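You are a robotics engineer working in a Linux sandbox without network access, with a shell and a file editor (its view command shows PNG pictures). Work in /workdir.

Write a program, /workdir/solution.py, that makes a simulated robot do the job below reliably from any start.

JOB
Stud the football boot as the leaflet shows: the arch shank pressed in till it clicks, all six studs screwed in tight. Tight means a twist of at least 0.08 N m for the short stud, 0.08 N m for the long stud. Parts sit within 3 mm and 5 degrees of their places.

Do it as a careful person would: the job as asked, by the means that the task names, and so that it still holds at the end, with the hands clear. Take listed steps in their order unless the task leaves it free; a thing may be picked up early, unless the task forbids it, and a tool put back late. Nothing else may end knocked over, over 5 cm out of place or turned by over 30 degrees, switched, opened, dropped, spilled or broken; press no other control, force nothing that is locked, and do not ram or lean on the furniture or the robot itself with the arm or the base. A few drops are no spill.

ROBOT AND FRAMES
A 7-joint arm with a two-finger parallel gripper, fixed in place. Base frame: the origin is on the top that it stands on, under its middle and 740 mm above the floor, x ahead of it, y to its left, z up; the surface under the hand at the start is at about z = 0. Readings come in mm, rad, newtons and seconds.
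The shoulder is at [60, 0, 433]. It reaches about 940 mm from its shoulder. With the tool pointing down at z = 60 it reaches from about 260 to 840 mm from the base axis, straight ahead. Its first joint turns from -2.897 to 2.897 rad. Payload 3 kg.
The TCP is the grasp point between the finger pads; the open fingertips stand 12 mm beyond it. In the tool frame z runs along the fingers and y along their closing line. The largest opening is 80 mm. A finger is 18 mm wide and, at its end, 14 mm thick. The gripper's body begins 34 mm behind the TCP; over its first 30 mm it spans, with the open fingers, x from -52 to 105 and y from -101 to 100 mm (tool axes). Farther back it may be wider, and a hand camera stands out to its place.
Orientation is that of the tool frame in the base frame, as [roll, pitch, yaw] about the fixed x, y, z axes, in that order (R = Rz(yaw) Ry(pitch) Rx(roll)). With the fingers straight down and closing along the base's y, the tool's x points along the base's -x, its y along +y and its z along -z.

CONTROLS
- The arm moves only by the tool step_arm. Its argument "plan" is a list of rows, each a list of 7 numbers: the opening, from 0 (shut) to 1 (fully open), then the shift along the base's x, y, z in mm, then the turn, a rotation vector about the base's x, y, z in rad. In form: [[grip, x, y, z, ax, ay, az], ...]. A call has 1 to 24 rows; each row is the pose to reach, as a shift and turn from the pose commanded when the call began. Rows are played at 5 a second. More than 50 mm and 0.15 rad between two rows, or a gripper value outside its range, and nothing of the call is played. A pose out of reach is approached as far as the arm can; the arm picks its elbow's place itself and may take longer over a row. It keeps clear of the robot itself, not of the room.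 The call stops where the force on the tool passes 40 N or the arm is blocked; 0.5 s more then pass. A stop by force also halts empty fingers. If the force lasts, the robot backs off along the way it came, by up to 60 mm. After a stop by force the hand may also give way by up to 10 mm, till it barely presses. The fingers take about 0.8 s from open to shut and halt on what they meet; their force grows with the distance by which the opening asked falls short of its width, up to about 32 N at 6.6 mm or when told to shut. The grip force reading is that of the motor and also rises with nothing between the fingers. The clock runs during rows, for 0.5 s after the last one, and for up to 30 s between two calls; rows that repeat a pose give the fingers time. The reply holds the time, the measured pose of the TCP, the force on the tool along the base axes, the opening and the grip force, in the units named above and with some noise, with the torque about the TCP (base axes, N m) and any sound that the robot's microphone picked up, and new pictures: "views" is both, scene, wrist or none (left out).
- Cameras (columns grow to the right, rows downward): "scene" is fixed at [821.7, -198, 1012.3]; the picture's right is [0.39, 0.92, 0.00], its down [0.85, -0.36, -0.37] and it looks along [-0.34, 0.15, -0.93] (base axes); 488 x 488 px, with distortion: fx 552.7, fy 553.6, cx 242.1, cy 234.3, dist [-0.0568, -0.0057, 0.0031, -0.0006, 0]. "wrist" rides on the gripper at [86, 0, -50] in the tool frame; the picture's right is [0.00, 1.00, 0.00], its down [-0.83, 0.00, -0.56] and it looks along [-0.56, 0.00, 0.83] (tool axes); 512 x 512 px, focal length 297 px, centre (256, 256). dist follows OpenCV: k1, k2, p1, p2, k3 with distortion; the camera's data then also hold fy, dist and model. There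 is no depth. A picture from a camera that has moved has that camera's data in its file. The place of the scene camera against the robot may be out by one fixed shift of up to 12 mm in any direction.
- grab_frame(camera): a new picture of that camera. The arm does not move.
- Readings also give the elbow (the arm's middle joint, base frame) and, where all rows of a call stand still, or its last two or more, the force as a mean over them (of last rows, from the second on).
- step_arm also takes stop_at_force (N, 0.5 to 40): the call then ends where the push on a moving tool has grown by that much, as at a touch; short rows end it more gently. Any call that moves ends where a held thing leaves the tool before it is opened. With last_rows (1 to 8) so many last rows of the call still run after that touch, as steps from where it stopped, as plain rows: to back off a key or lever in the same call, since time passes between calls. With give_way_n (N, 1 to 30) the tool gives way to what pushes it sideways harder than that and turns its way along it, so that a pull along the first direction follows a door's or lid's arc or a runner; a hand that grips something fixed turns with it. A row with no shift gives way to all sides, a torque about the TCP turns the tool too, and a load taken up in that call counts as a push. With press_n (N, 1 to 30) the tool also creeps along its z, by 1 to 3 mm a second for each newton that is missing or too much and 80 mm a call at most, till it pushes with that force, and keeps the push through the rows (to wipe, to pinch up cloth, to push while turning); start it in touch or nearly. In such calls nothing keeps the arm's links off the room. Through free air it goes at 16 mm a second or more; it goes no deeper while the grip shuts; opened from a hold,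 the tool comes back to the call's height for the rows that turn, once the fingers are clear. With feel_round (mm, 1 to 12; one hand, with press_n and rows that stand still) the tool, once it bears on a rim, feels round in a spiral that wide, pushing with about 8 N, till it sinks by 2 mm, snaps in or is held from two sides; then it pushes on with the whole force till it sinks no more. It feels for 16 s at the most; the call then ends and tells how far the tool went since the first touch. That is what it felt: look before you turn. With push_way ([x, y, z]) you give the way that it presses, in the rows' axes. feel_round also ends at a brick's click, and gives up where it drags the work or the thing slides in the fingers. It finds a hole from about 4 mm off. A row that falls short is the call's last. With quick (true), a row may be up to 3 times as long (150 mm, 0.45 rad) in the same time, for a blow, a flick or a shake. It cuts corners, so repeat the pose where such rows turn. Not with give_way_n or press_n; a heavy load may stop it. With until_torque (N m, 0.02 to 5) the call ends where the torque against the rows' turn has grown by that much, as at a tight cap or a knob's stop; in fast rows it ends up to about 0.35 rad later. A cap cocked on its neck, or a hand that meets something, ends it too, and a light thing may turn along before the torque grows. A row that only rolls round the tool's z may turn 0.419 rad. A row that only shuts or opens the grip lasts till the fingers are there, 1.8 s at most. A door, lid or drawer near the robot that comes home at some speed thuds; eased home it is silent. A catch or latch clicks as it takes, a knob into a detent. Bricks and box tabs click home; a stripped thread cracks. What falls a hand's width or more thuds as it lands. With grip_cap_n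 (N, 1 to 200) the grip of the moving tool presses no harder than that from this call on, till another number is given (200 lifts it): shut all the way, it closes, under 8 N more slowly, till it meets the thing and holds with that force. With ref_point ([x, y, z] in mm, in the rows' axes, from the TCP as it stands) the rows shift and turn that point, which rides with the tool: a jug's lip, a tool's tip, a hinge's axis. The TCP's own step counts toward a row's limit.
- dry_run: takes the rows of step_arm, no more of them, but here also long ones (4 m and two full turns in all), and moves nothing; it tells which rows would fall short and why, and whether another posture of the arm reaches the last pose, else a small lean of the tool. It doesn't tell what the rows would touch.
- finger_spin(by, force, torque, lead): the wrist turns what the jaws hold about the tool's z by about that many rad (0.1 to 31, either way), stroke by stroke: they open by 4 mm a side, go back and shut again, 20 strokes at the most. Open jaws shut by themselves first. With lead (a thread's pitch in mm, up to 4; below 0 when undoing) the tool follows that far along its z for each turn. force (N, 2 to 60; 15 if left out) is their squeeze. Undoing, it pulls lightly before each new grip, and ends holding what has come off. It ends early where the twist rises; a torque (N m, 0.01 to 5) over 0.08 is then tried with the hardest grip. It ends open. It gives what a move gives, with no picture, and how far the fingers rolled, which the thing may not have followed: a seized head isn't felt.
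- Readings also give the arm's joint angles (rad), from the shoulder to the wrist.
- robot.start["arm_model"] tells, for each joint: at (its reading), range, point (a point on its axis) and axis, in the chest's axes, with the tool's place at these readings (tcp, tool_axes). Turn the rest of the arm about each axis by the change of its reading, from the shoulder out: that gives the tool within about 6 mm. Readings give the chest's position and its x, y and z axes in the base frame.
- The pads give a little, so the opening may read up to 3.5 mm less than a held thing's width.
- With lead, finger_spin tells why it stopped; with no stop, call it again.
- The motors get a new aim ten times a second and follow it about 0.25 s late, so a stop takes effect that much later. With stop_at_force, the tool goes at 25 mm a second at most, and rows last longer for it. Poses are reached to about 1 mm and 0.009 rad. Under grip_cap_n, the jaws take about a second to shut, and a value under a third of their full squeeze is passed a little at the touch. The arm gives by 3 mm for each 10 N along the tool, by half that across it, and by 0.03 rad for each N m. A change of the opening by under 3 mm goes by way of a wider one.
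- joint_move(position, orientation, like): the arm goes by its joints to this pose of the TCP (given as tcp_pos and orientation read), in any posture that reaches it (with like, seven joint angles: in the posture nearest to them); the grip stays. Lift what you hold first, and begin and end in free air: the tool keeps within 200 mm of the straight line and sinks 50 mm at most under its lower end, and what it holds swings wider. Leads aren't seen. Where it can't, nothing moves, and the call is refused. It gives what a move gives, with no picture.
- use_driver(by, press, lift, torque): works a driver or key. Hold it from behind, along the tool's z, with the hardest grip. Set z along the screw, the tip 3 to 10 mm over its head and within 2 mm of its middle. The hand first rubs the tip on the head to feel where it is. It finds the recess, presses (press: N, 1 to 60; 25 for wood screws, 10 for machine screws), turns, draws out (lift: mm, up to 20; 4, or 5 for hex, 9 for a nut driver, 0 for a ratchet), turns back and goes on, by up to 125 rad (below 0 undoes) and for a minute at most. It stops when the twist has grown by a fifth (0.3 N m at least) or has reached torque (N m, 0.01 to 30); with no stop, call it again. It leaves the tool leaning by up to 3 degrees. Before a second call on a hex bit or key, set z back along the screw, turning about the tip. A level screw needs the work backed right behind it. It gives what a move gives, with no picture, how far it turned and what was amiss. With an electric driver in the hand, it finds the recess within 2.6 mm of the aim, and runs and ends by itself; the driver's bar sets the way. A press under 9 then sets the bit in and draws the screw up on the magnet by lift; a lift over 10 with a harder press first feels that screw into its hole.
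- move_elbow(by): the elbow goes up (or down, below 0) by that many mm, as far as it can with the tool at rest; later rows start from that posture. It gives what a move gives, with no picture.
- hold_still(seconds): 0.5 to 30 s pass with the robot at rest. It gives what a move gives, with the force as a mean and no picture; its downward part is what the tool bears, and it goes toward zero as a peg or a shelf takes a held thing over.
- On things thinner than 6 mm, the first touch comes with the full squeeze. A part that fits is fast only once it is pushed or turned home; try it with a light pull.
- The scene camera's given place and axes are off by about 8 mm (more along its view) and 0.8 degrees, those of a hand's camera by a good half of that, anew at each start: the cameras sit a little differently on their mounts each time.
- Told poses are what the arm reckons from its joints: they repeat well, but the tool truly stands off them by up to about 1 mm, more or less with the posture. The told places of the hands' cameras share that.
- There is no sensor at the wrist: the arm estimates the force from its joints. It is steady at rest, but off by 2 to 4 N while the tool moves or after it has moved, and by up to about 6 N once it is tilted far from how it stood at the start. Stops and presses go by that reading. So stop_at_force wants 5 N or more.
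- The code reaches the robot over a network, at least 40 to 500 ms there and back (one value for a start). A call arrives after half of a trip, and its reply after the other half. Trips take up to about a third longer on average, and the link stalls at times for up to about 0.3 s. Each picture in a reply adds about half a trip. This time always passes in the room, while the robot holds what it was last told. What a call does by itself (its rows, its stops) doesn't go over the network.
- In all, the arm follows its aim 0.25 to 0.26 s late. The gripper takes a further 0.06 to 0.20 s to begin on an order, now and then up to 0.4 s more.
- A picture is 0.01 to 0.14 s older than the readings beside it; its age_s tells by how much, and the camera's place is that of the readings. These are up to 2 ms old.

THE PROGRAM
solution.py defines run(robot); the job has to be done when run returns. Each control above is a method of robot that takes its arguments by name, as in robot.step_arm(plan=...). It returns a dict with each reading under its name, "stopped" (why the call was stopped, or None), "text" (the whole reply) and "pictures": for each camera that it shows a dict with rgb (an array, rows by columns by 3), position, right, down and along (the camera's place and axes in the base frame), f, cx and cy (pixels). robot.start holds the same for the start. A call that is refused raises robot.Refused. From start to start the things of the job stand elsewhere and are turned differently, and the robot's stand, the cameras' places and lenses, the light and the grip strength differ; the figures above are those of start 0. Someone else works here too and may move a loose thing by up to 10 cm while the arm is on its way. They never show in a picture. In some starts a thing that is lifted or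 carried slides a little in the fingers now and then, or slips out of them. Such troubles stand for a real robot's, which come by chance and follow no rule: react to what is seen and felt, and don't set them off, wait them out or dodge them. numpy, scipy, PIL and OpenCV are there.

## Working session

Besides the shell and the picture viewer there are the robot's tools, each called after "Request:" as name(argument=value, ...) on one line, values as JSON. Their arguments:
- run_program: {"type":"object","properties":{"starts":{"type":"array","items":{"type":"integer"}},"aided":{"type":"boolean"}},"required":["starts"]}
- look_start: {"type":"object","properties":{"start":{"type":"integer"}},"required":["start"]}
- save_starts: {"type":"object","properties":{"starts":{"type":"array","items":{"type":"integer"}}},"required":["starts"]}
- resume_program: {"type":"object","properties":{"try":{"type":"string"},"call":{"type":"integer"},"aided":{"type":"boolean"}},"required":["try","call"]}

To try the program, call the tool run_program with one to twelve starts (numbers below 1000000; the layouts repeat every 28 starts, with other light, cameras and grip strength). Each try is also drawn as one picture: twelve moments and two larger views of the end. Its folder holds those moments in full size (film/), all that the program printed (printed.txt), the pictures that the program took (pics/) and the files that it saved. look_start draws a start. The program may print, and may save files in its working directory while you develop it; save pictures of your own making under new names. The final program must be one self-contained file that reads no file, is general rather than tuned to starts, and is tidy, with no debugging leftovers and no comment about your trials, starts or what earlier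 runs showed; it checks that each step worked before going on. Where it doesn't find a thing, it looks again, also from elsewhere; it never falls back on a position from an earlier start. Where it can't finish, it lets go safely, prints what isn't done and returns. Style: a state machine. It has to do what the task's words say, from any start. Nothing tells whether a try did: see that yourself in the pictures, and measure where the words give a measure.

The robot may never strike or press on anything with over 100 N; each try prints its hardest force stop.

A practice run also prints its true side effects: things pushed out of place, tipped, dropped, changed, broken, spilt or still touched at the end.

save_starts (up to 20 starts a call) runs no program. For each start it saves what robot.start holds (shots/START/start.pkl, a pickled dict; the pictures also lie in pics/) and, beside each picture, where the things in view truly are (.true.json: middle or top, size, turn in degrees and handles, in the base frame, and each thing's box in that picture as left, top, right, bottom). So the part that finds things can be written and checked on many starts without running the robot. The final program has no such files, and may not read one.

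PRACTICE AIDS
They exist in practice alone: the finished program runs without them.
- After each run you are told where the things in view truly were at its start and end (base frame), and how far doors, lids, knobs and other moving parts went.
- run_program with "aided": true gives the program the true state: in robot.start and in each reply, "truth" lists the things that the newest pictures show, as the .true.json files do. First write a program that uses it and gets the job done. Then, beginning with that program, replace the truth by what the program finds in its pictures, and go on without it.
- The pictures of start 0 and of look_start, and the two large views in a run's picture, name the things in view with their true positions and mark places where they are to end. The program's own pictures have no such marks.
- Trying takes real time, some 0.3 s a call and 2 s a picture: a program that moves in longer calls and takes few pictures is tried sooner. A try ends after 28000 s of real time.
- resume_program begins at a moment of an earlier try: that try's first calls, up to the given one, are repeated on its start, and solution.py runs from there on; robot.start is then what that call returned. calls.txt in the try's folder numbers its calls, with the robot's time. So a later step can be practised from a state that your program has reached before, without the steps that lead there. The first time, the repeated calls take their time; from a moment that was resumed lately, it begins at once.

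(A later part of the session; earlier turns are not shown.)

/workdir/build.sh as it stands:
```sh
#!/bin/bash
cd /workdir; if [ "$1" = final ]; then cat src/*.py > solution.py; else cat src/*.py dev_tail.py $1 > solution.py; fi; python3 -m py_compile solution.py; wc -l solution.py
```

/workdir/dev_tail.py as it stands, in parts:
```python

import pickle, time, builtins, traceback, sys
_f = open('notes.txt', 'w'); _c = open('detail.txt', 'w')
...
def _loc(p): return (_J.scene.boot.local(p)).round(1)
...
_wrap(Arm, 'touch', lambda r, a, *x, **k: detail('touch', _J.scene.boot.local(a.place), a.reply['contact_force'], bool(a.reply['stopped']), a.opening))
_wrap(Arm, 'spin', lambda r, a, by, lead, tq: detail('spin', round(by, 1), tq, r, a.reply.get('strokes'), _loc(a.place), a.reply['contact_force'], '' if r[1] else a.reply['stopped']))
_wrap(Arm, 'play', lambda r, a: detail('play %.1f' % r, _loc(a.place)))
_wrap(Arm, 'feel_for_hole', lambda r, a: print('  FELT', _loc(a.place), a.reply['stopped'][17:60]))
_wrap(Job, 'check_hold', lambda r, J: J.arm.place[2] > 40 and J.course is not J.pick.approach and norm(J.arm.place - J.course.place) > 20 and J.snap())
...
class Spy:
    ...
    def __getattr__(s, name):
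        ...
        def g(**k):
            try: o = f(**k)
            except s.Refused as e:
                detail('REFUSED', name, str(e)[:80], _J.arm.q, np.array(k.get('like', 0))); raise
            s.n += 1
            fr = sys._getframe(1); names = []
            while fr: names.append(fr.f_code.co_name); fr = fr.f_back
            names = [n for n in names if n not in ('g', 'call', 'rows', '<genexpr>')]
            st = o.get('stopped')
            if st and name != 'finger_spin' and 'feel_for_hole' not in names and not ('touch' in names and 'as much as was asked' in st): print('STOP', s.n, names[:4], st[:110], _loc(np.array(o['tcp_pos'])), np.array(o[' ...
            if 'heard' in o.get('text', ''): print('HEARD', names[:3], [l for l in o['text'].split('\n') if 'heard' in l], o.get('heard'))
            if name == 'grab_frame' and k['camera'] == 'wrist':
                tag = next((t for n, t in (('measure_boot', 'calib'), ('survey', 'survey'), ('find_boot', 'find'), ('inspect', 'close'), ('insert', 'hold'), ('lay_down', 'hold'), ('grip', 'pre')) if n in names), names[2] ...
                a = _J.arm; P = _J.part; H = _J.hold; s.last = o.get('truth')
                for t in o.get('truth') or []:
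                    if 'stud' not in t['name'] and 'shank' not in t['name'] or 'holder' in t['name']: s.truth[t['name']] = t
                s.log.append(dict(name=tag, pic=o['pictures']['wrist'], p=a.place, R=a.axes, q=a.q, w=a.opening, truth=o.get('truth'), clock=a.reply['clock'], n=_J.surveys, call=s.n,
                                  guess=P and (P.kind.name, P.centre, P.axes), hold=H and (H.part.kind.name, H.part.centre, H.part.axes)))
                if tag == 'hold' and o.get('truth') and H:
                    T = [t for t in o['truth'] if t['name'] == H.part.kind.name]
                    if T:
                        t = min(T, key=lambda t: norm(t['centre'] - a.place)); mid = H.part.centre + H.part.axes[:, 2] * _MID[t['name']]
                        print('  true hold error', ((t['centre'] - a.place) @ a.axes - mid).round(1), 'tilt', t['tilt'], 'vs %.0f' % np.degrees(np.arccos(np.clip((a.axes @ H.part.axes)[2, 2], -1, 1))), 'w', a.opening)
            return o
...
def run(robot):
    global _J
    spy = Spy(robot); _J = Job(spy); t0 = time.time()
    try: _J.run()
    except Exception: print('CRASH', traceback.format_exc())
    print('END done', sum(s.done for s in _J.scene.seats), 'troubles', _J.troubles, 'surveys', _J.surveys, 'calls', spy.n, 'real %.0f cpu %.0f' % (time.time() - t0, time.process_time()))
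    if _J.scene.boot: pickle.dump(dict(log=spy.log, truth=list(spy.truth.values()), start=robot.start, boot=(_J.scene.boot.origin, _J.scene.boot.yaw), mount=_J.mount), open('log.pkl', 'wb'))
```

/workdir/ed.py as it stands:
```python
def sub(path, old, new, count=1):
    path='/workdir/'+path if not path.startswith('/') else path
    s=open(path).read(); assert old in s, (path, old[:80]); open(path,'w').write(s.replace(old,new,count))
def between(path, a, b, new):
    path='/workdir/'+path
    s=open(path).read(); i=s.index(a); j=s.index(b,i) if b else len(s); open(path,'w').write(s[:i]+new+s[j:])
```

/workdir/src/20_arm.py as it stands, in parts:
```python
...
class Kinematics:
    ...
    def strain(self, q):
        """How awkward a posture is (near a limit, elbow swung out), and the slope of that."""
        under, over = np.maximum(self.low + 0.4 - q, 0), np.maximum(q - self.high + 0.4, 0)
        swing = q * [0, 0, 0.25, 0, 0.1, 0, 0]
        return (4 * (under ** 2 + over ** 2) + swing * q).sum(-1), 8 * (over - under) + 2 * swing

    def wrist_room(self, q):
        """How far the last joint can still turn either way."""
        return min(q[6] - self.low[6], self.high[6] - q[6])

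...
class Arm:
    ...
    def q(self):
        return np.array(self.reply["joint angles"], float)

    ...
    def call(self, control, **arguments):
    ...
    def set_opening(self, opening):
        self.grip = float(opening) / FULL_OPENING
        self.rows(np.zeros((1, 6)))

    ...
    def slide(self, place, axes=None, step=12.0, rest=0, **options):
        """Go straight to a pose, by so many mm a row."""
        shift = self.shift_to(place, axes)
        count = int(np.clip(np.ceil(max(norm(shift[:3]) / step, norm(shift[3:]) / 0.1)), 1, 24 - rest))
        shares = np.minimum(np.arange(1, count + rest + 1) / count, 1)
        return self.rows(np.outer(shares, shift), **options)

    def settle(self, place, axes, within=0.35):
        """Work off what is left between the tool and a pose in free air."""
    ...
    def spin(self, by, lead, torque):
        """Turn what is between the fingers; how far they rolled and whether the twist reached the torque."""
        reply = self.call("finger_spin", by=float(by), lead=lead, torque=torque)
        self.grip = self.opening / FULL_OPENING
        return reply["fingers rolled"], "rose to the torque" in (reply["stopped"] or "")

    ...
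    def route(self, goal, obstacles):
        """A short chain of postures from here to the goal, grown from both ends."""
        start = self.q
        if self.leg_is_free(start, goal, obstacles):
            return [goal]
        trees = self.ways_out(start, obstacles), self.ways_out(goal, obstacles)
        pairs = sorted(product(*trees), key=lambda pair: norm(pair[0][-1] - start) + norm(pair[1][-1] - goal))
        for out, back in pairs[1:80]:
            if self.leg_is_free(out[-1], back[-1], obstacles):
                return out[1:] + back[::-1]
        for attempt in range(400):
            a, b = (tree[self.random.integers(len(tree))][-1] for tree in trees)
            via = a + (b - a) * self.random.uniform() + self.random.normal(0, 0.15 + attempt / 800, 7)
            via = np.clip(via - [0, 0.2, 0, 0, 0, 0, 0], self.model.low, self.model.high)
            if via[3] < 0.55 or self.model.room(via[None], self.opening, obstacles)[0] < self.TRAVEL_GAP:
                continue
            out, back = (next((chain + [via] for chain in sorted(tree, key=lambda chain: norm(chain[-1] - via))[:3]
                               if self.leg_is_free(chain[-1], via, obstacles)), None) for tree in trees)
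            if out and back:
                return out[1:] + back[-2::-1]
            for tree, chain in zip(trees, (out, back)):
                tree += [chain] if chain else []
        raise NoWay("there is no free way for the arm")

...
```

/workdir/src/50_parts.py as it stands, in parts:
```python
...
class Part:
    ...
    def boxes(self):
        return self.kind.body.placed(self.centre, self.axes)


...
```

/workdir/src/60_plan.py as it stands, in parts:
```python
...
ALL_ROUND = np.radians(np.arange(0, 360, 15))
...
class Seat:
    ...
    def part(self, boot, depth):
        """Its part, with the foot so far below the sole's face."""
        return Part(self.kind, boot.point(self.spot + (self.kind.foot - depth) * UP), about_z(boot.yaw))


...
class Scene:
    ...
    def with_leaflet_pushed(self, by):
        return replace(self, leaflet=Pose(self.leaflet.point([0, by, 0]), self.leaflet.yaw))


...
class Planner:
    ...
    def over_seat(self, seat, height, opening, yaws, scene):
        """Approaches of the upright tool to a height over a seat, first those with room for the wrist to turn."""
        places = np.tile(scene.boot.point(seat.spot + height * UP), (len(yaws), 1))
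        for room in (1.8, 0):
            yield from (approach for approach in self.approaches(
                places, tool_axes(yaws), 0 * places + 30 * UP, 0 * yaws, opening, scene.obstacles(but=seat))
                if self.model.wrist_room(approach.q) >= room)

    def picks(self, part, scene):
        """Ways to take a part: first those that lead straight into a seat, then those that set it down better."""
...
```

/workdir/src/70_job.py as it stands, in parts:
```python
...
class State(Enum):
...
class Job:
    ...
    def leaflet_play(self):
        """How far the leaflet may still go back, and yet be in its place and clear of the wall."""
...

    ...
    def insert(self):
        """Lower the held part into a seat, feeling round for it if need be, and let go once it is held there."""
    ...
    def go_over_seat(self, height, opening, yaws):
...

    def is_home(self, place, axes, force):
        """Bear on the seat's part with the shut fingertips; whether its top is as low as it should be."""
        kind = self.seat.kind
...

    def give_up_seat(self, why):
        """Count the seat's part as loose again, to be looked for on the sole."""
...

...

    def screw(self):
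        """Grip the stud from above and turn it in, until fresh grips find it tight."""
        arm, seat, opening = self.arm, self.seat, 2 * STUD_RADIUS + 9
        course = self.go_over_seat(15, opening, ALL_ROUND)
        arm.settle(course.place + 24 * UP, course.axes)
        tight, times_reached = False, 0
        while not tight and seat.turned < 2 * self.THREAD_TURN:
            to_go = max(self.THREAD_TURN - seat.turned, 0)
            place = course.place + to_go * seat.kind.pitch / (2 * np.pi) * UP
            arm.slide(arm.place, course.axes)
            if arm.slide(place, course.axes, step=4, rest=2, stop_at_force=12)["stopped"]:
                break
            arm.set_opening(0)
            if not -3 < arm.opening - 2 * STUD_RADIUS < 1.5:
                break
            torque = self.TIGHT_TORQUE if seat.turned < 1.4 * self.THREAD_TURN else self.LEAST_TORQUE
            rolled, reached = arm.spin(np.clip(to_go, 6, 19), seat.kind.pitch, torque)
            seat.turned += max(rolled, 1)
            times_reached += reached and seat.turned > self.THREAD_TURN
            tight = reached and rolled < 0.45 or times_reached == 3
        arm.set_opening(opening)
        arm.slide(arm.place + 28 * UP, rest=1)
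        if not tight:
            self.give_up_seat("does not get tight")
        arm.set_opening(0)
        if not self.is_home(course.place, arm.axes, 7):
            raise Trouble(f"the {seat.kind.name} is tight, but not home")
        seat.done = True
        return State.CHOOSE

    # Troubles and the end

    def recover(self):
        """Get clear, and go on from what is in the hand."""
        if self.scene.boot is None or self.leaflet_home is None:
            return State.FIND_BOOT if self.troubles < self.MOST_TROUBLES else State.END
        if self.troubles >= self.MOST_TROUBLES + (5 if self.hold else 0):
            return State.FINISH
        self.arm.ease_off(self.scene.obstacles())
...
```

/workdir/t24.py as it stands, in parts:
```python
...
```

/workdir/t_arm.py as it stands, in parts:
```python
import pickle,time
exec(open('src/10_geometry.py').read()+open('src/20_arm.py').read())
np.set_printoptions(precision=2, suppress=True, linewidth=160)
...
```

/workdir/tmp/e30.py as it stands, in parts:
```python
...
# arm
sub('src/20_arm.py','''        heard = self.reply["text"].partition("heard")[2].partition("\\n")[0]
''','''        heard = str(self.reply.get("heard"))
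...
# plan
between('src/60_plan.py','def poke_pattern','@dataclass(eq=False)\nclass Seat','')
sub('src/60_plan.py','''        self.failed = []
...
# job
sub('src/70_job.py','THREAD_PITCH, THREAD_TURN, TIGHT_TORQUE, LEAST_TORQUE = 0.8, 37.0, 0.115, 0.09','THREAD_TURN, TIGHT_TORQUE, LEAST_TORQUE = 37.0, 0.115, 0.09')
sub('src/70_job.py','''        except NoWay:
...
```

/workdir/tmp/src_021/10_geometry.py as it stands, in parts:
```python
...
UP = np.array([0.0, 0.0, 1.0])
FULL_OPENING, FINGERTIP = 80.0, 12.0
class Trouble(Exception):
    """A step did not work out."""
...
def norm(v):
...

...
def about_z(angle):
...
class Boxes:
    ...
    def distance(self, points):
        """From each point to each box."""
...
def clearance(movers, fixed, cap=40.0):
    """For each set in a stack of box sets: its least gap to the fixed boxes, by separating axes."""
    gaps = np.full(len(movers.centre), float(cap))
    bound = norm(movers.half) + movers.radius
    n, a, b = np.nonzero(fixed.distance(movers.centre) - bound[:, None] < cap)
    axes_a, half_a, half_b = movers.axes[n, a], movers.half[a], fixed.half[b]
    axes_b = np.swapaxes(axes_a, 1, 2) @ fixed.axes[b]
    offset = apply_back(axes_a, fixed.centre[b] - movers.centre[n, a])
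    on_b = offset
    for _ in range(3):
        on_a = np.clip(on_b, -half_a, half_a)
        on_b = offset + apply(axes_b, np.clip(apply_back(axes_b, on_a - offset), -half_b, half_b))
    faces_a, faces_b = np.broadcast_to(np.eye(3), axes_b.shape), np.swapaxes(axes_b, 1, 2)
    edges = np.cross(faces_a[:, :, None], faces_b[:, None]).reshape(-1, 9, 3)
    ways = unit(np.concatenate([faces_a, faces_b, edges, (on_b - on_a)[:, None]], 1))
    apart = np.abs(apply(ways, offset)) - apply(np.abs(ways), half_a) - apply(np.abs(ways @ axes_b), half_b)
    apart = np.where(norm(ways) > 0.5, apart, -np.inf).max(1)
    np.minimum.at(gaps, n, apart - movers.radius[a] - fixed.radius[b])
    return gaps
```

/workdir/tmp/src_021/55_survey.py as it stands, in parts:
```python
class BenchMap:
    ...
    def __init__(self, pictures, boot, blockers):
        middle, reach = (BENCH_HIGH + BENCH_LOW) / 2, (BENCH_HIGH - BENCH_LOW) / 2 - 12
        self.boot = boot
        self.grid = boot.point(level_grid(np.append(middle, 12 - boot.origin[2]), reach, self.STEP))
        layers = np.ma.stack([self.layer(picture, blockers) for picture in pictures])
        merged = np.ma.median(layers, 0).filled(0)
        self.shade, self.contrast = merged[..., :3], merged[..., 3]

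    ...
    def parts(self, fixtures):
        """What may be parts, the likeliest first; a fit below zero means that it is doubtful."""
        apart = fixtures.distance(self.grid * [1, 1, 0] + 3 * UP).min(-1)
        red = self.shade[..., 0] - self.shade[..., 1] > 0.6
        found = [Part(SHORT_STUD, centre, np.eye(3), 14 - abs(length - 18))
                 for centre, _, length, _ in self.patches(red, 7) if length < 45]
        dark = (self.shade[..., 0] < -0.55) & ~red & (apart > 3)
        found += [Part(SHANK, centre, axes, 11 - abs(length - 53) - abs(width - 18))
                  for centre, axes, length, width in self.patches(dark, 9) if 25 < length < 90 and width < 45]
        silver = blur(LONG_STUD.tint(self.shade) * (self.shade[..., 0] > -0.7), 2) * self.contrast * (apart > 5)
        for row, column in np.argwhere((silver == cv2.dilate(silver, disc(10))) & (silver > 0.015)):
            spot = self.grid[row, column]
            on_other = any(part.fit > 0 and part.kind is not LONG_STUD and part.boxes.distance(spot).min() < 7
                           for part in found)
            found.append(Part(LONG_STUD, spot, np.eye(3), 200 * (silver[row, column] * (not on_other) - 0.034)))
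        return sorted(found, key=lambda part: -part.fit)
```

```bash
cd /workdir && cat > tmp/e31.py <<'E'
import sys; sys.path.insert(0,'/workdir')
from ed import *
sub('src/20_arm.py','''        """Turn what is between the fingers; how far they rolled and whether the twist reached the torque."""
        reply = self.call("finger_spin", by=float(by), lead=lead, torque=torque)
        self.grip = self.opening / FULL_OPENING
''','''        """Turn what is between the fingers, then unwind; how far they rolled and whether the torque was reached."""
        axes, wrist = self.axes, self.q[6]
        reply = self.call("finger_spin", by=float(by), lead=lead, torque=torque)
        self.grip = self.opening / FULL_OPENING
        self.slide(self.place, self.axes @ about_z((wrist - self.q[6]) / 2))
        self.slide(self.place, axes, rest=1)
''')
sub('src/20_arm.py','''        """How far the last joint can still turn either way."""
        return min(q[6] - self.low[6], self.high[6] - q[6])''','''        """How far the last joint can still turn the way that tightens."""
        return self.high[6] - q[6]''')
sub('src/60_plan.py','for room in (1.8, 0):','for room in (3.2, 2.2, 0):')
sub('src/20_arm.py','''        """How awkward a posture is (near a limit, elbow swung out), and the slope of that."""''','''        """How awkward a posture is (near a limit, elbow swung out, wrist turned over), and the slope of that."""''')
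sub('src/20_arm.py','''        return (4 * (under ** 2 + over ** 2) + swing * q).sum(-1), 8''','''        turned_over = np.clip(np.abs(q[..., 4]) - 0.9, 0, 1) * np.clip(1.5 - 3 * q[..., 5], 0, 1.5)
        return (4 * (under ** 2 + over ** 2) + swing * q).sum(-1) + turned_over, 8''')
sub('src/20_arm.py','''        pairs = sorted(product(*trees), key=lambda pair: norm(pair[0][-1] - start) + norm(pair[1][-1] - goal))
        for out, back in pairs[1:80]:''','''        pairs = sorted(product(*trees), key=lambda pair: sum(
            norm(chain[-1] - chain[0]) + self.model.strain(chain[-1])[0] for chain in pair))
        for out, back in pairs[:80]:''')
sub('src/10_geometry.py','''    gaps = np.full(len(movers.centre), float(cap))
''','''    if len(movers.centre) > 500:
        blocks = (replace(movers, centre=movers.centre[i:i + 500], axes=movers.axes[i:i + 500])
                  for i in range(0, len(movers.centre), 500))
        return np.concatenate([clearance(block, fixed, cap) for block in blocks])
    gaps = np.full(len(movers.centre), float(cap))
''')
sub('src/55_survey.py','apart = fixtures.distance(self.grid * [1, 1, 0] + 3 * UP).min(-1)','apart = np.array([fixtures.distance(row * [1, 1, 0] + 3 * UP).min(-1) for row in self.grid])')
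sub('src/55_survey.py','''        merged = np.ma.median(layers, 0).filled(0)
''','''        merged = np.dstack([np.ma.median(layers[..., channel], 0).filled(0) for channel in range(4)])
''')
between('src/70_job.py','    def screw(self)','    # Troubles and the end','''    def screw(self):
        """Turn the stud in from above, then feel that it is down on the sole."""
        arm, opening = self.arm, 2 * STUD_RADIUS + 9
        course = self.go_over_seat(15, opening, ALL_ROUND)
        arm.settle(course.place + 24 * UP, course.axes)
        try:
            self.turn_in(self.seat, course)
        finally:
            arm.set_opening(opening)
            arm.slide(arm.place + 28 * UP, rest=1)
        arm.set_opening(0)
        if not self.is_home(course.place, course.axes, 7):
            raise Trouble(f"the {self.seat.kind.name} is tight, but not home")
        self.seat.done = True
        return State.CHOOSE

    def turn_in(self, seat, course):
        """Grip and turn, until fresh grips find the stud tight."""
        arm, times_reached = self.arm, 0
        while seat.turned < 2 * self.THREAD_TURN:
            to_go = max(self.THREAD_TURN - seat.turned, 0)
            place = course.place + to_go * seat.kind.pitch / (2 * np.pi) * UP
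            if arm.slide(place, course.axes, step=4, rest=2, stop_at_force=12)["stopped"]:
                raise Trouble(f"the fingers do not get round the {seat.kind.name}")
            arm.set_opening(0)
            if not -3 < arm.opening - 2 * STUD_RADIUS < 1.5:
                self.give_up_seat("does not stand in its socket")
            torque = self.TIGHT_TORQUE if seat.turned < 1.4 * self.THREAD_TURN else self.LEAST_TORQUE
            rolled, reached = arm.spin(np.clip(to_go, 6, 19), seat.kind.pitch, torque)
            if rolled < 1 and not reached:
                raise Trouble("the wrist has no room to turn")
            seat.turned += rolled
            times_reached += reached and seat.turned > self.THREAD_TURN
            if reached and rolled < 0.45 or times_reached == 3:
                return
        self.give_up_seat("does not get tight")

''')
sub('src/70_job.py','''        return self.scene.leaflet.boxes(LEAFLET).distance(self.part.centre).min() < 130 and self.leaflet_play() > 5 \\
            and any(self.planner.picks(self.part, self.scene.with_leaflet_pushed(80)))''','''        roomier = replace(self.scene.with_leaflet_pushed(80), loose=[])
        return self.scene.leaflet.boxes(LEAFLET).distance(self.part.centre).min() < 130 and self.leaflet_play() > 5 \\
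            and any(self.planner.picks(self.part, roomier))''')
sub('dev_tail.py',"a.reply['stopped'][17:60]","str(a.reply['stopped'])[17:60]")
sub('dev_tail.py',"r, a.reply.get('strokes'), _loc(a.place), a.reply['contact_force'], '' if r[1] else a.reply['stopped'])","r, _loc(a.place), a.q)")
sub('dev_tail.py',"'real %.0f cpu %.0f' % (time.time() - t0, time.process_time())","'real %.0f cpu %.0f mem %d' % (time.time() - t0, time.process_time(), resource.getrusage(0).ru_maxrss // 1024)")
sub('dev_tail.py',"import pickle,","import resource, pickle,")
sub('dev_tail.py',"st[:110], _loc(np.array(o['tcp_pos'])), np.array(o['joint angles']))","st.split(';')[0].split('(the read')[0].replace('the force on the tool', 'F').replace('stopped in', ''), _loc(np.array(o['tcp_pos'])), np.array(o['joint angles']).round(1))")
E
python3 tmp/e31.py && ./build.sh && export OMP_NUM_THREADS=1 && python3 t24.py && cat > rep.sh <<'E'
#!/bin/bash
# compact report of a run: ./rep.sh 024
for d in /workdir/runs/$1_start*; do echo "== ${d##*start} (L$(( ${d##*start} % 28 )))  $(grep -h 'tight after' $d/notes.txt | awk '{printf "%s ",$4}') $(grep -h 'END done' $d/notes.txt | cut -c11-)"; grep -v "HEARD.*snap\|true hold\|Not done\|  pick\|found \|survey [0-9]\|  in \[\|tight after\|pressed, clicks 1\|END done" $d/notes.txt | sed 's/; the commanded pose.*//; s/stopped in //; s/the force on the tool/F/; s/(the readings.*//' | cut -c1-170 | head -${2:-12}; done
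E
chmod +x rep.sh
```

```text
1697 solution.py
load 264 0 0.8
boot 358 86 2.7
calib 358 2 3.0
leaf 431 132 4.0
bench 431 101 5.8
parts 431 22 6.4
```

Request:
run_program(starts=[153,154,155,156,157,158,159,160,161,162,163,164], aided=true)

```text
start 153: the program ran to its end; ended at 1875 s after 566 calls; force stops 0; side effects: none; picture: runs/024_start153/film.png
truly, at the start (base frame, mm): arch shank middle [282.0, 277.0, 6.0], turned 83.0 degrees; short stud middle [707.0, 295.0, 10.0], turned -159.0 degrees; short stud middle [423.0, 127.0, 10.0], turned -38.0 degrees; short stud middle [632.0, 296.0, 10.0], turned 15.0 degrees; short stud middle [827.0, 246.0, 10.0], turned -95.0 degrees; long stud middle [346.0, 89.0, 9.0], turned 29.0 degrees; long stud middle [270.0, 11.0, 11.0], turned 80.0 degrees; leaflet middle [494.0, 466.0, 133.0], turned 0.0 degrees
truly, at the end (base frame, mm): arch shank middle [414.0, 186.0, 130.0], turned -1.0 degrees; short stud middle [513.0, 161.0, 131.0], turned -157.0 degrees; short stud middle [513.0, 206.0, 131.0], turned -48.0 degrees; short stud middle [466.0, 159.0, 131.0], turned 10.0 degrees; short stud middle [466.0, 212.0, 131.0], turned -70.0 degrees; long stud middle [362.0, 206.0, 133.0], turned -180.0 degrees; long stud middle [362.0, 164.0, 133.0], turned 144.0 degrees; leaflet middle [494.0, 466.0, 133.0], turned 0.0 degrees

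start 154: the program ran to its end; ended at 1918 s after 577 calls; force stops 0; side effects: none; picture: runs/024_start154/film.png
truly, at the start (base frame, mm): arch shank middle [284.0, 102.0, 6.0], turned -49.0 degrees; short stud middle [759.0, 177.0, 10.0], turned -78.0 degrees; short stud middle [455.0, 78.0, 10.0], turned 100.0 degrees; short stud middle [622.0, 143.0, 10.0], turned 29.0 degrees; short stud middle [796.0, 378.0, 10.0], turned -70.0 degrees; long stud middle [344.0, 140.0, 9.0], turned 52.0 degrees; long stud middle [458.0, 156.0, 11.0], turned -77.0 degrees; leaflet middle [429.0, 467.0, 133.0], turned -16.0 degrees
truly, at the end (base frame, mm): arch shank middle [363.0, 236.0, 130.0], turned -1.0 degrees; short stud middle [463.0, 256.0, 131.0], turned -45.0 degrees; short stud middle [463.0, 211.0, 131.0], turned 123.0 degrees; short stud middle [416.0, 209.0, 131.0], turned 44.0 degrees; short stud middle [416.0, 262.0, 131.0], turned 44.0 degrees; long stud middle [312.0, 214.0, 133.0], turned -90.0 degrees; long stud middle [312.0, 256.0, 133.0], turned 29.0 degrees; leaflet middle [429.0, 467.0, 133.0], turned -16.0 degrees

start 155: the program ran to its end; ended at 2032 s after 691 calls; force stops 1, the hardest at 40 N; side effects: none; picture: runs/024_start155/film.png
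truly, at the start (base frame, mm): arch shank middle [532.0, 119.0, 6.0], turned 173.0 degrees; short stud middle [328.0, 177.0, 10.0], turned -127.0 degrees; short stud middle [192.0, -18.0, 10.0], turned 90.0 degrees; short stud middle [179.0, -292.0, 10.0], turned -173.0 degrees; long stud middle [457.0, -41.0, 11.0], turned -73.0 degrees; long stud middle [416.0, 203.0, 11.0], turned -102.0 degrees; leaflet middle [557.0, -159.0, 133.0], turned -131.0 degrees; long oak holder middle [194.0, -138.0, 7.0], turned -135.0 degrees
truly, at the end (base frame, mm): arch shank middle [405.0, 71.0, 130.0], turned -136.0 degrees; short stud middle [386.0, 16.0, 131.0], turned 74.0 degrees; short stud middle [317.0, 18.0, 131.0], turned 32.0 degrees; short stud middle [349.0, -13.0, 131.0], turned 48.0 degrees; short stud middle [349.0, 53.0, 131.0], turned -63.0 degrees; long stud middle [455.0, 93.0, 133.0], turned -123.0 degrees; long stud middle [426.0, 123.0, 133.0], turned -130.0 degrees; leaflet middle [557.0, -159.0, 133.0], turned -131.0 degrees; long oak holder middle [194.0, -138.0, 7.0], turned -135.0 degrees

start 156: the program ran to its end; ended at 1681 s after 561 calls; force stops 5, the hardest at 51 N; side effects: none; picture: runs/024_start156/film.png
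truly, at the start (base frame, mm): arch shank middle [31.0, 394.0, 6.0], turned 132.0 degrees; short stud middle [296.0, 419.0, 10.0], turned 165.0 degrees; short stud middle [292.0, 550.0, 10.0], turned -134.0 degrees; short stud middle [187.0, 558.0, 10.0], turned 41.0 degrees; short stud middle [255.0, 634.0, 9.0], turned 112.0 degrees; long stud middle [253.0, 400.0, 11.0], turned 0.0 degrees; long stud middle [243.0, 293.0, 11.0], turned 7.0 degrees; leaflet middle [43.0, 625.0, 133.0], turned 45.0 degrees; short oak holder middle [-25.0, 293.0, 7.0], turned 45.0 degrees
truly, at the end (base frame, mm): arch shank middle [161.0, 424.0, 130.0], turned 45.0 degrees; short stud middle [217.0, 508.0, 131.0], turned 135.0 degrees; short stud middle [217.0, 442.0, 131.0], turned 35.0 degrees; short stud middle [180.0, 479.0, 131.0], turned -67.0 degrees; long stud middle [253.0, 400.0, 11.0], turned 0.0 degrees; long stud middle [243.0, 293.0, 11.0], turned 7.0 degrees; short oak holder middle [-25.0, 293.0, 7.0], turned 45.0 degrees; leaflet middle [21.0, 647.0, 133.0], turned 50.0 degrees; long oak holder middle [377.0, 675.0, 7.0], turned 53.0 degrees

start 157: the program ran to its end; ended at 1854 s after 545 calls; force stops 0; side effects: none; picture: runs/024_start157/film.png
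truly, at the start (base frame, mm): arch shank middle [387.0, 279.0, 6.0], turned 127.0 degrees; short stud middle [622.0, 306.0, 10.0], turned 75.0 degrees; short stud middle [449.0, 82.0, 10.0], turned -173.0 degrees; short stud middle [697.0, 53.0, 10.0], turned -105.0 degrees; short stud middle [674.0, 250.0, 10.0], turned -162.0 degrees; long stud middle [377.0, 92.0, 11.0], turned 42.0 degrees; long stud middle [201.0, 335.0, 11.0], turned 57.0 degrees
truly, at the end (base frame, mm): arch shank middle [413.0, 186.0, 130.0], turned 180.0 degrees; short stud middle [513.0, 206.0, 131.0], turned 70.0 degrees; short stud middle [466.0, 159.0, 131.0], turned -172.0 degrees; short stud middle [466.0, 212.0, 131.0], turned -87.0 degrees; short stud middle [513.0, 161.0, 131.0], turned -144.0 degrees; long stud middle [362.0, 164.0, 133.0], turned 25.0 degrees; long stud middle [362.0, 206.0, 133.0], turned 8.0 degrees

start 158: the program ran to its end; ended at 2082 s after 653 calls; force stops 0; side effects: none; picture: runs/024_start158/film.png
truly, at the start (base frame, mm): arch shank middle [305.0, 115.0, 6.0], turned 119.0 degrees; short stud middle [649.0, 214.0, 10.0], turned -141.0 degrees; short stud middle [609.0, 357.0, 10.0], turned -14.0 degrees; short stud middle [552.0, 362.0, 10.0], turned -173.0 degrees; short stud middle [729.0, 153.0, 10.0], turned -74.0 degrees; long stud middle [397.0, 340.0, 11.0], turned -75.0 degrees; long stud middle [536.0, 203.0, 11.0], turned -73.0 degrees
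truly, at the end (base frame, mm): arch shank middle [464.0, 286.0, 130.0], turned 179.0 degrees; short stud middle [516.0, 312.0, 131.0], turned -120.0 degrees; short stud middle [563.0, 306.0, 131.0], turned -17.0 degrees; short stud middle [516.0, 259.0, 131.0], turned 121.0 degrees; short stud middle [563.0, 261.0, 131.0], turned -33.0 degrees; long stud middle [412.0, 306.0, 133.0], turned -133.0 degrees; long stud middle [412.0, 264.0, 133.0], turned -8.0 degrees

start 159: the program ran to its end; ended at 1707 s after 521 calls; force stops 0; side effects: none; picture: runs/024_start159/film.png
truly, at the start (base frame, mm): arch shank middle [553.0, -98.0, 6.0], turned -156.0 degrees; short stud middle [731.0, 94.0, 10.0], turned 167.0 degrees; short stud middle [772.0, -39.0, 10.0], turned -63.0 degrees; short stud middle [820.0, -82.0, 10.0], turned -130.0 degrees; short stud middle [564.0, 138.0, 10.0], turned 14.0 degrees; long stud middle [202.0, 175.0, 11.0], turned 107.0 degrees; long stud middle [303.0, 3.0, 11.0], turned 22.0 degrees; leaflet middle [545.0, 315.0, 133.0], turned -4.0 degrees
truly, at the end (base frame, mm): arch shank middle [464.0, 36.0, 130.0], turned -1.0 degrees; short stud middle [516.0, 9.0, 131.0], turned 161.0 degrees; short stud middle [516.0, 62.0, 131.0], turned -40.0 degrees; short stud middle [563.0, 56.0, 131.0], turned -120.0 degrees; short stud middle [563.0, 11.0, 131.0], turned 4.0 degrees; long stud middle [412.0, 56.0, 133.0], turned 80.0 degrees; long stud middle [412.0, 14.0, 133.0], turned 31.0 degrees; leaflet middle [545.0, 315.0, 133.0], turned -4.0 degrees

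start 160: the program ran to its end; ended at 1967 s after 569 calls; force stops 2, the hardest at 40 N; side effects: none; picture: runs/024_start160/film.png
truly, at the start (base frame, mm): arch shank middle [273.0, -408.0, 6.0], turned 98.0 degrees; short stud middle [322.0, -379.0, 10.0], turned -62.0 degrees; short stud middle [181.0, -393.0, 10.0], turned 134.0 degrees; short stud middle [263.0, -137.0, 10.0], turned 6.0 degrees; short stud middle [135.0, -343.0, 10.0], turned -121.0 degrees; long stud middle [413.0, -352.0, 11.0], turned 68.0 degrees; long stud middle [557.0, -181.0, 11.0], turned -6.0 degrees; leaflet middle [229.0, -555.0, 133.0], turned -180.0 degrees
truly, at the end (base frame, mm): arch shank middle [287.0, -286.0, 130.0], turned 0.0 degrees; short stud middle [234.0, -259.0, 131.0], turned -47.0 degrees; short stud middle [187.0, -306.0, 131.0], turned -115.0 degrees; short stud middle [234.0, -312.0, 131.0], turned 47.0 degrees; short stud middle [187.0, -261.0, 131.0], turned -47.0 degrees; long stud middle [338.0, -306.0, 133.0], turned 26.0 degrees; long stud middle [338.0, -264.0, 133.0], turned -67.0 degrees; leaflet middle [229.0, -555.0, 133.0], turned -180.0 degrees

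start 161: the program ran to its end; ended at 1767 s after 563 calls; force stops 0; side effects: none; picture: runs/024_start161/film.png
truly, at the start (base frame, mm): arch shank middle [367.0, 134.0, 6.0], turned 121.0 degrees; short stud middle [551.0, 128.0, 10.0], turned 96.0 degrees; short stud middle [665.0, 117.0, 10.0], turned -153.0 degrees; short stud middle [866.0, 242.0, 10.0], turned -171.0 degrees; short stud middle [656.0, 202.0, 10.0], turned -122.0 degrees; long stud middle [267.0, 381.0, 11.0], turned 170.0 degrees; long stud middle [290.0, 315.0, 11.0], turned -30.0 degrees
truly, at the end (base frame, mm): arch shank middle [413.0, 286.0, 130.0], turned 180.0 degrees; short stud middle [513.0, 261.0, 131.0], turned 116.0 degrees; short stud middle [513.0, 306.0, 131.0], turned -121.0 degrees; short stud middle [466.0, 312.0, 131.0], turned 85.0 degrees; short stud middle [466.0, 259.0, 131.0], turned -97.0 degrees; long stud middle [362.0, 264.0, 133.0], turned 140.0 degrees; long stud middle [362.0, 306.0, 133.0], turned -15.0 degrees

start 162: the program ran to its end; ended at 1685 s after 489 calls; force stops 1, the hardest at 40 N; side effects: none; picture: runs/024_start162/film.png
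truly, at the start (base frame, mm): arch shank middle [352.0, 358.0, 6.0], turned -47.0 degrees; short stud middle [386.0, 131.0, 10.0], turned 32.0 degrees; short stud middle [808.0, 220.0, 10.0], turned -73.0 degrees; short stud middle [377.0, 422.0, 10.0], turned -88.0 degrees; short stud middle [763.0, 344.0, 10.0], turned 146.0 degrees; long stud middle [106.0, 369.0, 11.0], turned 171.0 degrees; long stud middle [216.0, 389.0, 11.0], turned 144.0 degrees; leaflet middle [429.0, 553.0, 133.0], turned -2.0 degrees; short oak holder middle [190.0, 325.0, 7.0], turned 0.0 degrees
truly, at the end (base frame, mm): arch shank middle [413.0, 286.0, 130.0], turned 0.0 degrees; short stud middle [513.0, 261.0, 131.0], turned 70.0 degrees; short stud middle [513.0, 306.0, 131.0], turned -51.0 degrees; short stud middle [466.0, 259.0, 131.0], turned -82.0 degrees; short stud middle [466.0, 312.0, 131.0], turned 158.0 degrees; long stud middle [362.0, 264.0, 133.0], turned 120.0 degrees; long stud middle [362.0, 306.0, 133.0], turned 104.0 degrees; leaflet middle [429.0, 553.0, 133.0], turned -2.0 degrees; short oak holder middle [190.0, 325.0, 7.0], turned 0.0 degrees

start 163: the program ran to its end; ended at 2009 s after 603 calls; force stops 0; side effects: none; picture: runs/024_start163/film.png
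truly, at the start (base frame, mm): arch shank middle [309.0, -170.0, 6.0], turned 114.0 degrees; short stud middle [313.0, -435.0, 10.0], turned 65.0 degrees; short stud middle [485.0, -301.0, 10.0], turned -137.0 degrees; short stud middle [528.0, -325.0, 10.0], turned 39.0 degrees; short stud middle [438.0, -466.0, 10.0], turned 15.0 degrees; long stud middle [227.0, -201.0, 11.0], turned -153.0 degrees; long stud middle [318.0, -205.0, 11.0], turned -29.0 degrees; leaflet middle [538.0, -122.0, 133.0], turned -43.0 degrees; short oak holder middle [223.0, -117.0, 7.0], turned -45.0 degrees
truly, at the end (base frame, mm): arch shank middle [353.0, -302.0, 130.0], turned 135.0 degrees; short stud middle [409.0, -321.0, 131.0], turned 81.0 degrees; short stud middle [406.0, -390.0, 131.0], turned -168.0 degrees; short stud middle [371.0, -359.0, 131.0], turned 29.0 degrees; short stud middle [438.0, -359.0, 131.0], turned 38.0 degrees; long stud middle [331.0, -252.0, 133.0], turned -129.0 degrees; long stud middle [301.0, -281.0, 133.0], turned -26.0 degrees; leaflet middle [538.0, -122.0, 133.0], turned -43.0 degrees; short oak holder middle [223.0, -117.0, 7.0], turned -45.0 degrees

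start 164: the program ran to its end; ended at 2022 s after 631 calls; force stops 4, the hardest at 56 N; side effects: none; picture: runs/024_start164/film.png
truly, at the start (base frame, mm): arch shank middle [222.0, 306.0, 6.0], turned -109.0 degrees; short stud middle [693.0, 309.0, 10.0], turned 151.0 degrees; short stud middle [356.0, 391.0, 10.0], turned -46.0 degrees; short stud middle [438.0, 654.0, 10.0], turned -61.0 degrees; short stud middle [597.0, 414.0, 10.0], turned -102.0 degrees; long stud middle [397.0, 186.0, 11.0], turned -40.0 degrees; long stud middle [332.0, 176.0, 9.0], turned -36.0 degrees; short oak holder middle [284.0, 126.0, 7.0], turned 54.0 degrees
truly, at the end (base frame, mm): arch shank middle [373.0, 283.0, 130.0], turned -135.0 degrees; short stud middle [461.0, 335.0, 131.0], turned 174.0 degrees; short stud middle [429.0, 367.0, 131.0], turned -36.0 degrees; short stud middle [392.0, 338.0, 131.0], turned -23.0 degrees; short stud middle [429.0, 300.0, 131.0], turned -96.0 degrees; long stud middle [352.0, 230.0, 133.0], turned 52.0 degrees; long stud middle [322.0, 260.0, 133.0], turned -27.0 degrees; short oak holder middle [284.0, 126.0, 7.0], turned 54.0 degrees
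```

```bash
cd /workdir && ./rep.sh 024 30
```

```text
== 153 (L13)  41.6 38.0 37.4 37.4 41.6 40.9  done 7 troubles 1 surveys 1 calls 566 real 974 cpu 53 mem 283
  393 SCREW: the short stud is tight, but not home
 1268   laid [  80.  -260.  -117.7] t90
 1413 HEARD ['spin', 'turn_in', 'screw'] ['heard: pop'] pop
== 154 (L14)  41.3 37.9 43.3 37.6 44.6 41.3  done 7 troubles 0 surveys 1 calls 577 real 1023 cpu 59 mem 293
  194   laid [ 160.  -220.  -116.9] t100
 1340 HEARD ['spin', 'turn_in', 'screw'] ['heard: pop'] pop
 1408 HEARD ['spin', 'turn_in', 'screw'] ['heard: pop'] pop
 1443 HEARD ['spin', 'turn_in', 'screw'] ['heard: pop'] pop
 1468 HEARD ['spin', 'turn_in', 'screw'] ['heard: pop'] pop
 1512 HEARD ['slide', 'spin', 'turn_in'] ['heard: pop'] pop
 1615   laid [ 120.  -220.  -117.4] t90
== 155 (L15)  42.0 37.4 38.4 38.7 37.8 37.6  done 7 troubles 3 surveys 2 calls 686 real 1100 cpu 93 mem 315
  158 STOP 105 ['travel', 'reach', 'take_up', 'insert'] the held thing left the tool [49.9 49.4 43.9] [ 1.5  0.3 -1.2  2.9  0.7  0.4  1.8]
  158 HEARD ['travel', 'reach', 'take_up'] ['heard: thud'] thud
  160 INSERT: the arm was stopped: the held thing left the tool
  805 SCREW: the short stud is tight, but not home
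  897   FELT [ 26.1 -22.7  15.9]  F passed its limit at 
  902 INSERT: the short stud does not go in
  922   laid [-200.  -220.  -114.6] t0
 1569 HEARD ['spin', 'turn_in', 'screw'] ['heard: pop'] pop
== 156 (L16)  37.4 37.7 44.7  done 4 troubles 8 surveys 4 calls 561 real 891 cpu 89 mem 366
   86 GRIP: the arch shank is not where it was
  100 ABSENT arch shank [-139.9   71.8 -123.1] t0 504 Terr [ 42.2 -81.1   0. ] t0
  201   laid [  80.  -220.  -121.6] t0
  254   FELT [-28.1   1.4  12.2]  it sank and bears again, or is held from t
  349   laid [  80.  -220.  -118.8] t90
  596 SCREW: the wrist has no room to turn
  598 STOP 249 ['travel', 'reach', 'take_up', 'go_over_seat'] F passed its limit at 40 N  [20.8 13.5 12.6] [ 2.4  0.8 -1.   2.3  1.1  0.8  1.9]
  600 SCREW: the arm was stopped: F passed its limit at 40 N 
  603 STOP 252 ['travel', 'reach', 'take_up', 'go_over_seat'] F passed its limit at 47 N  [12.9 -8.9 18.1] [ 2.3  0.7 -0.9  2.3  0.9  0.8  1.5]
  605 SCREW: the arm was stopped: F passed its limit at 47 N 
  678 PUSH
  697 STOP 291 ['slide', 'make_room', 'run', 'run']  row 15: F changed by as much as was asked [107.2 207.2   9.7] [1.1 0.8 0.3 1.8 1.5 0.5 0.8]
  791   FELT [72.2 15.1 13.8]  it sank and bears again, or is held from t
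 1026 PUSH
 1044 STOP 392 ['slide', 'make_room', 'run', 'run']  row 17: F changed by as much as was asked [100.3 228.9  10. ] [1.2 0.8 0.3 1.8 1.5 0.5 0.8]
 1670 SCREW: the wrist has no room to turn
 1672 STOP 557 ['travel', 'reach', 'take_up', 'go_over_seat'] F passed its limit at 51 N  [ 66.5 -38.2  12. ] [ 2.4  1.2 -1.2  2.2  1.4  1.1  2. ]
 1674 SCREW: the arm was stopped: F passed its limit at 51 N 
 1677 STOP 560 ['travel', 'reach', 'take_up', 'go_over_seat'] F passed its limit at 50 N  [  34.3 -107.3  -23.1] [ 2.2  1.  -1.   2.2  1.1  1.   1.4]
 1679 SCREW: the arm was stopped: F passed its limit at 50 N 
 1679 STOP 561 ['travel', 'reach', 'finish', 'run'] F passed its limit at 40 N  [  3.6 -45.2 -12.8] [ 2.1  0.8 -0.9  2.3  1.   1.   1.4]
 1681 FINISH: the arm was stopped: F passed its limit at 40 N 
== 157 (L17)  38.0 37.7 41.7 37.6 38.2 39.1  done 7 troubles 1 surveys 2 calls 545 real 953 cpu 58 mem 319
   68 ABSENT arch shank [ -48.4   94.8 -115.6] t0 1 Terr [-85.1 -12.5  -6. ] t0
  162 HEARD ['set_opening', 'let_go', 'insert'] ['heard: pop'] pop
  179   pressed, clicks 2
  448 SCREW: the arm does not get to its aim
== 158 (L18)  37.9 37.8 41.5 43.0 39.0 38.2  done 7 troubles 0 surveys 4 calls 653 real 1089 cpu 95 mem 371
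  138 ABSENT short stud [ 239.3 -131.5 -116.2] t0 12 Terr [-3.9 60.6 -2.4] t90
  732   laid [  40.  -220.  -117.4] t100
 1115   FELT [ 78.4 -25.3  14.8]  it sank and bears again, or is held from t
 1406 PUSH
 1424 STOP 444 ['slide', 'make_room', 'run', 'run']  row 12: F changed by as much as was asked [-150.3  225.5   12.1] [ 0.4  0.7  0.7  2.3  0.2 -0.1 -1.1]
 1477 PUSH
 1682 HEARD ['spin', 'turn_in', 'screw'] ['heard: pop'] pop
== 159 (L19)  37.4 37.4 40.9 37.7 37.6 37.7  done 7 troubles 1 surveys 1 calls 521 real 900 cpu 53 mem 293
 1346 HEARD ['spin', 'turn_in', 'screw'] ['heard: pop'] pop
 1367 SCREW: the wrist has no room to turn
== 160 (L20)  37.9 38.3 37.9 44.5 38.6 43.4  done 7 troubles 0 surveys 2 calls 567 real 1000 cpu 59 mem 348
   72 ABSENT arch shank [ 259.5  283.2 -115.8] t0 6 Terr [271.8 160.   -6. ] t0
  157 STOP 89 ['slide', 'touch', 'is_home', 'press']  row 12: F passed its limit at 40 N  [-27.5   1.2  20.6] [-1.3  0.2  0.3  2.8 -0.4  0.2 -2.2]
  803 STOP 275 ['slide', 'touch', 'insert', 'run']  row 11: F passed its limit at 40 N  [ 24.7 -25.2  17.5] [-1.4  0.2  0.3  2.9 -0.3  0.3 -3.1]
  814   FELT [ 25.4 -24.5  15.3]  it sank and bears again, or is held from t
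 1649 ABSENT long stud [-273.    71.  -115.8] t0 0 Terr [ 23.1 175.2  -2. ] t0
== 161 (L21)  38.0 38.1 37.4 40.1 38.0 38.2  done 7 troubles 1 surveys 3 calls 563 real 929 cpu 67 mem 329
   71 ABSENT arch shank [ -70.7 -149.  -117. ] t0 3 Terr [-58.7 -24.4  -6. ] t0
  458 STOP 194 ['slide', 'grip', 'run', 'run']  row 8: the held thing left the tool [215.3 -83.4 -64.5] [ 0.5  0.9 -0.1  1.8  0.2  0.5  1.5]
  461 GRIP: the short stud has slipped out of the fingers
== 162 (L22)  37.7 38.0 37.7 37.4 37.6 40.6  done 7 troubles 0 surveys 1 calls 489 real 861 cpu 45 mem 294
  949 STOP 316 ['slide', 'touch', 'insert', 'run']  row 12: F passed its limit at 40 N  [ 73.8 -23.7  17.5] [0.5 0.5 0.  2.3 0.  0.4 0.3]
  961   FELT [ 73.8 -23.2  14.7]  it sank and bears again, or is held from t
== 163 (L23)  43.3 37.4 38.9 43.3 38.2 39.3  done 7 troubles 0 surveys 1 calls 603 real 1015 cpu 62 mem 284
 1591 ABSENT long stud [ 258.    32.  -116.1] t0 -2 Terr [-245.1  229.6  120. ] t0
 1600 ABSENT long stud [ 255.   -31.  -116.1] t0 -3 Terr [-198.4  272.   120. ] t0
 1603 ABSENT long stud [-111.    18.5 -116.1] t0 -3 Terr [12.5 25.3 -2. ] t180
 1609 ABSENT long stud [ 301.5   32.  -116.1] t0 -3 Terr [-275.8  260.3  120. ] t0
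 1638 ABSENT long stud [-190.5   39.5 -116.1] t0 -3 Terr [ 53.8 -45.8  -2. ] t180
 1723   laid [  -0.  -220.  -117.3] t100
== 164 (L24)  43.1 37.4 37.6 37.4 37.7 42.8  done 7 troubles 5 surveys 1 calls 631 real 1035 cpu 58 mem 292
   95   laid [ -40.  -220.  -120.4] t0
  466 SCREW: the arm does not get to its aim
  469 STOP 181 ['travel', 'reach', 'take_up', 'go_over_seat'] F passed its limit at 56 N  [-26.9  -6.2  18.7] [ 2.1  1.2 -1.3  2.4  1.4  1.4  1.6]
  471 SCREW: the arm was stopped: F passed its limit at 56 N 
  474 STOP 184 ['travel', 'reach', 'take_up', 'go_over_seat'] F passed its limit at 47 N  [-54.7 -21.1  22.6] [ 2.   1.  -1.2  2.4  1.1  1.3  1.2]
  476 SCREW: the arm was stopped: F passed its limit at 47 N 
 1349   laid [ -40.  -220.  -117.6] t90
 1548 HEARD ['slide', 'spin', 'turn_in'] ['heard: pop'] pop
 1630 STOP 530 ['travel', 'reach', 'look', 'look_closely'] F passed its limit at 54 N  [-104.4  -21.4   18.9] [ 1.9  0.5 -1.   2.7  1.   0.6  1.1]
 1632 INSPECT: the arm was stopped: F passed its limit at 54 N 
 1830 STOP 583 ['slide', 'spin', 'turn_in', 'screw']  row 24: F passed its limit at 40 N  [-83.3 -24.   12.2] [ 2.   0.6 -1.   2.7  1.3  0.5  2.1]
 1971 SCREW: the arm does not get to its aim
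```

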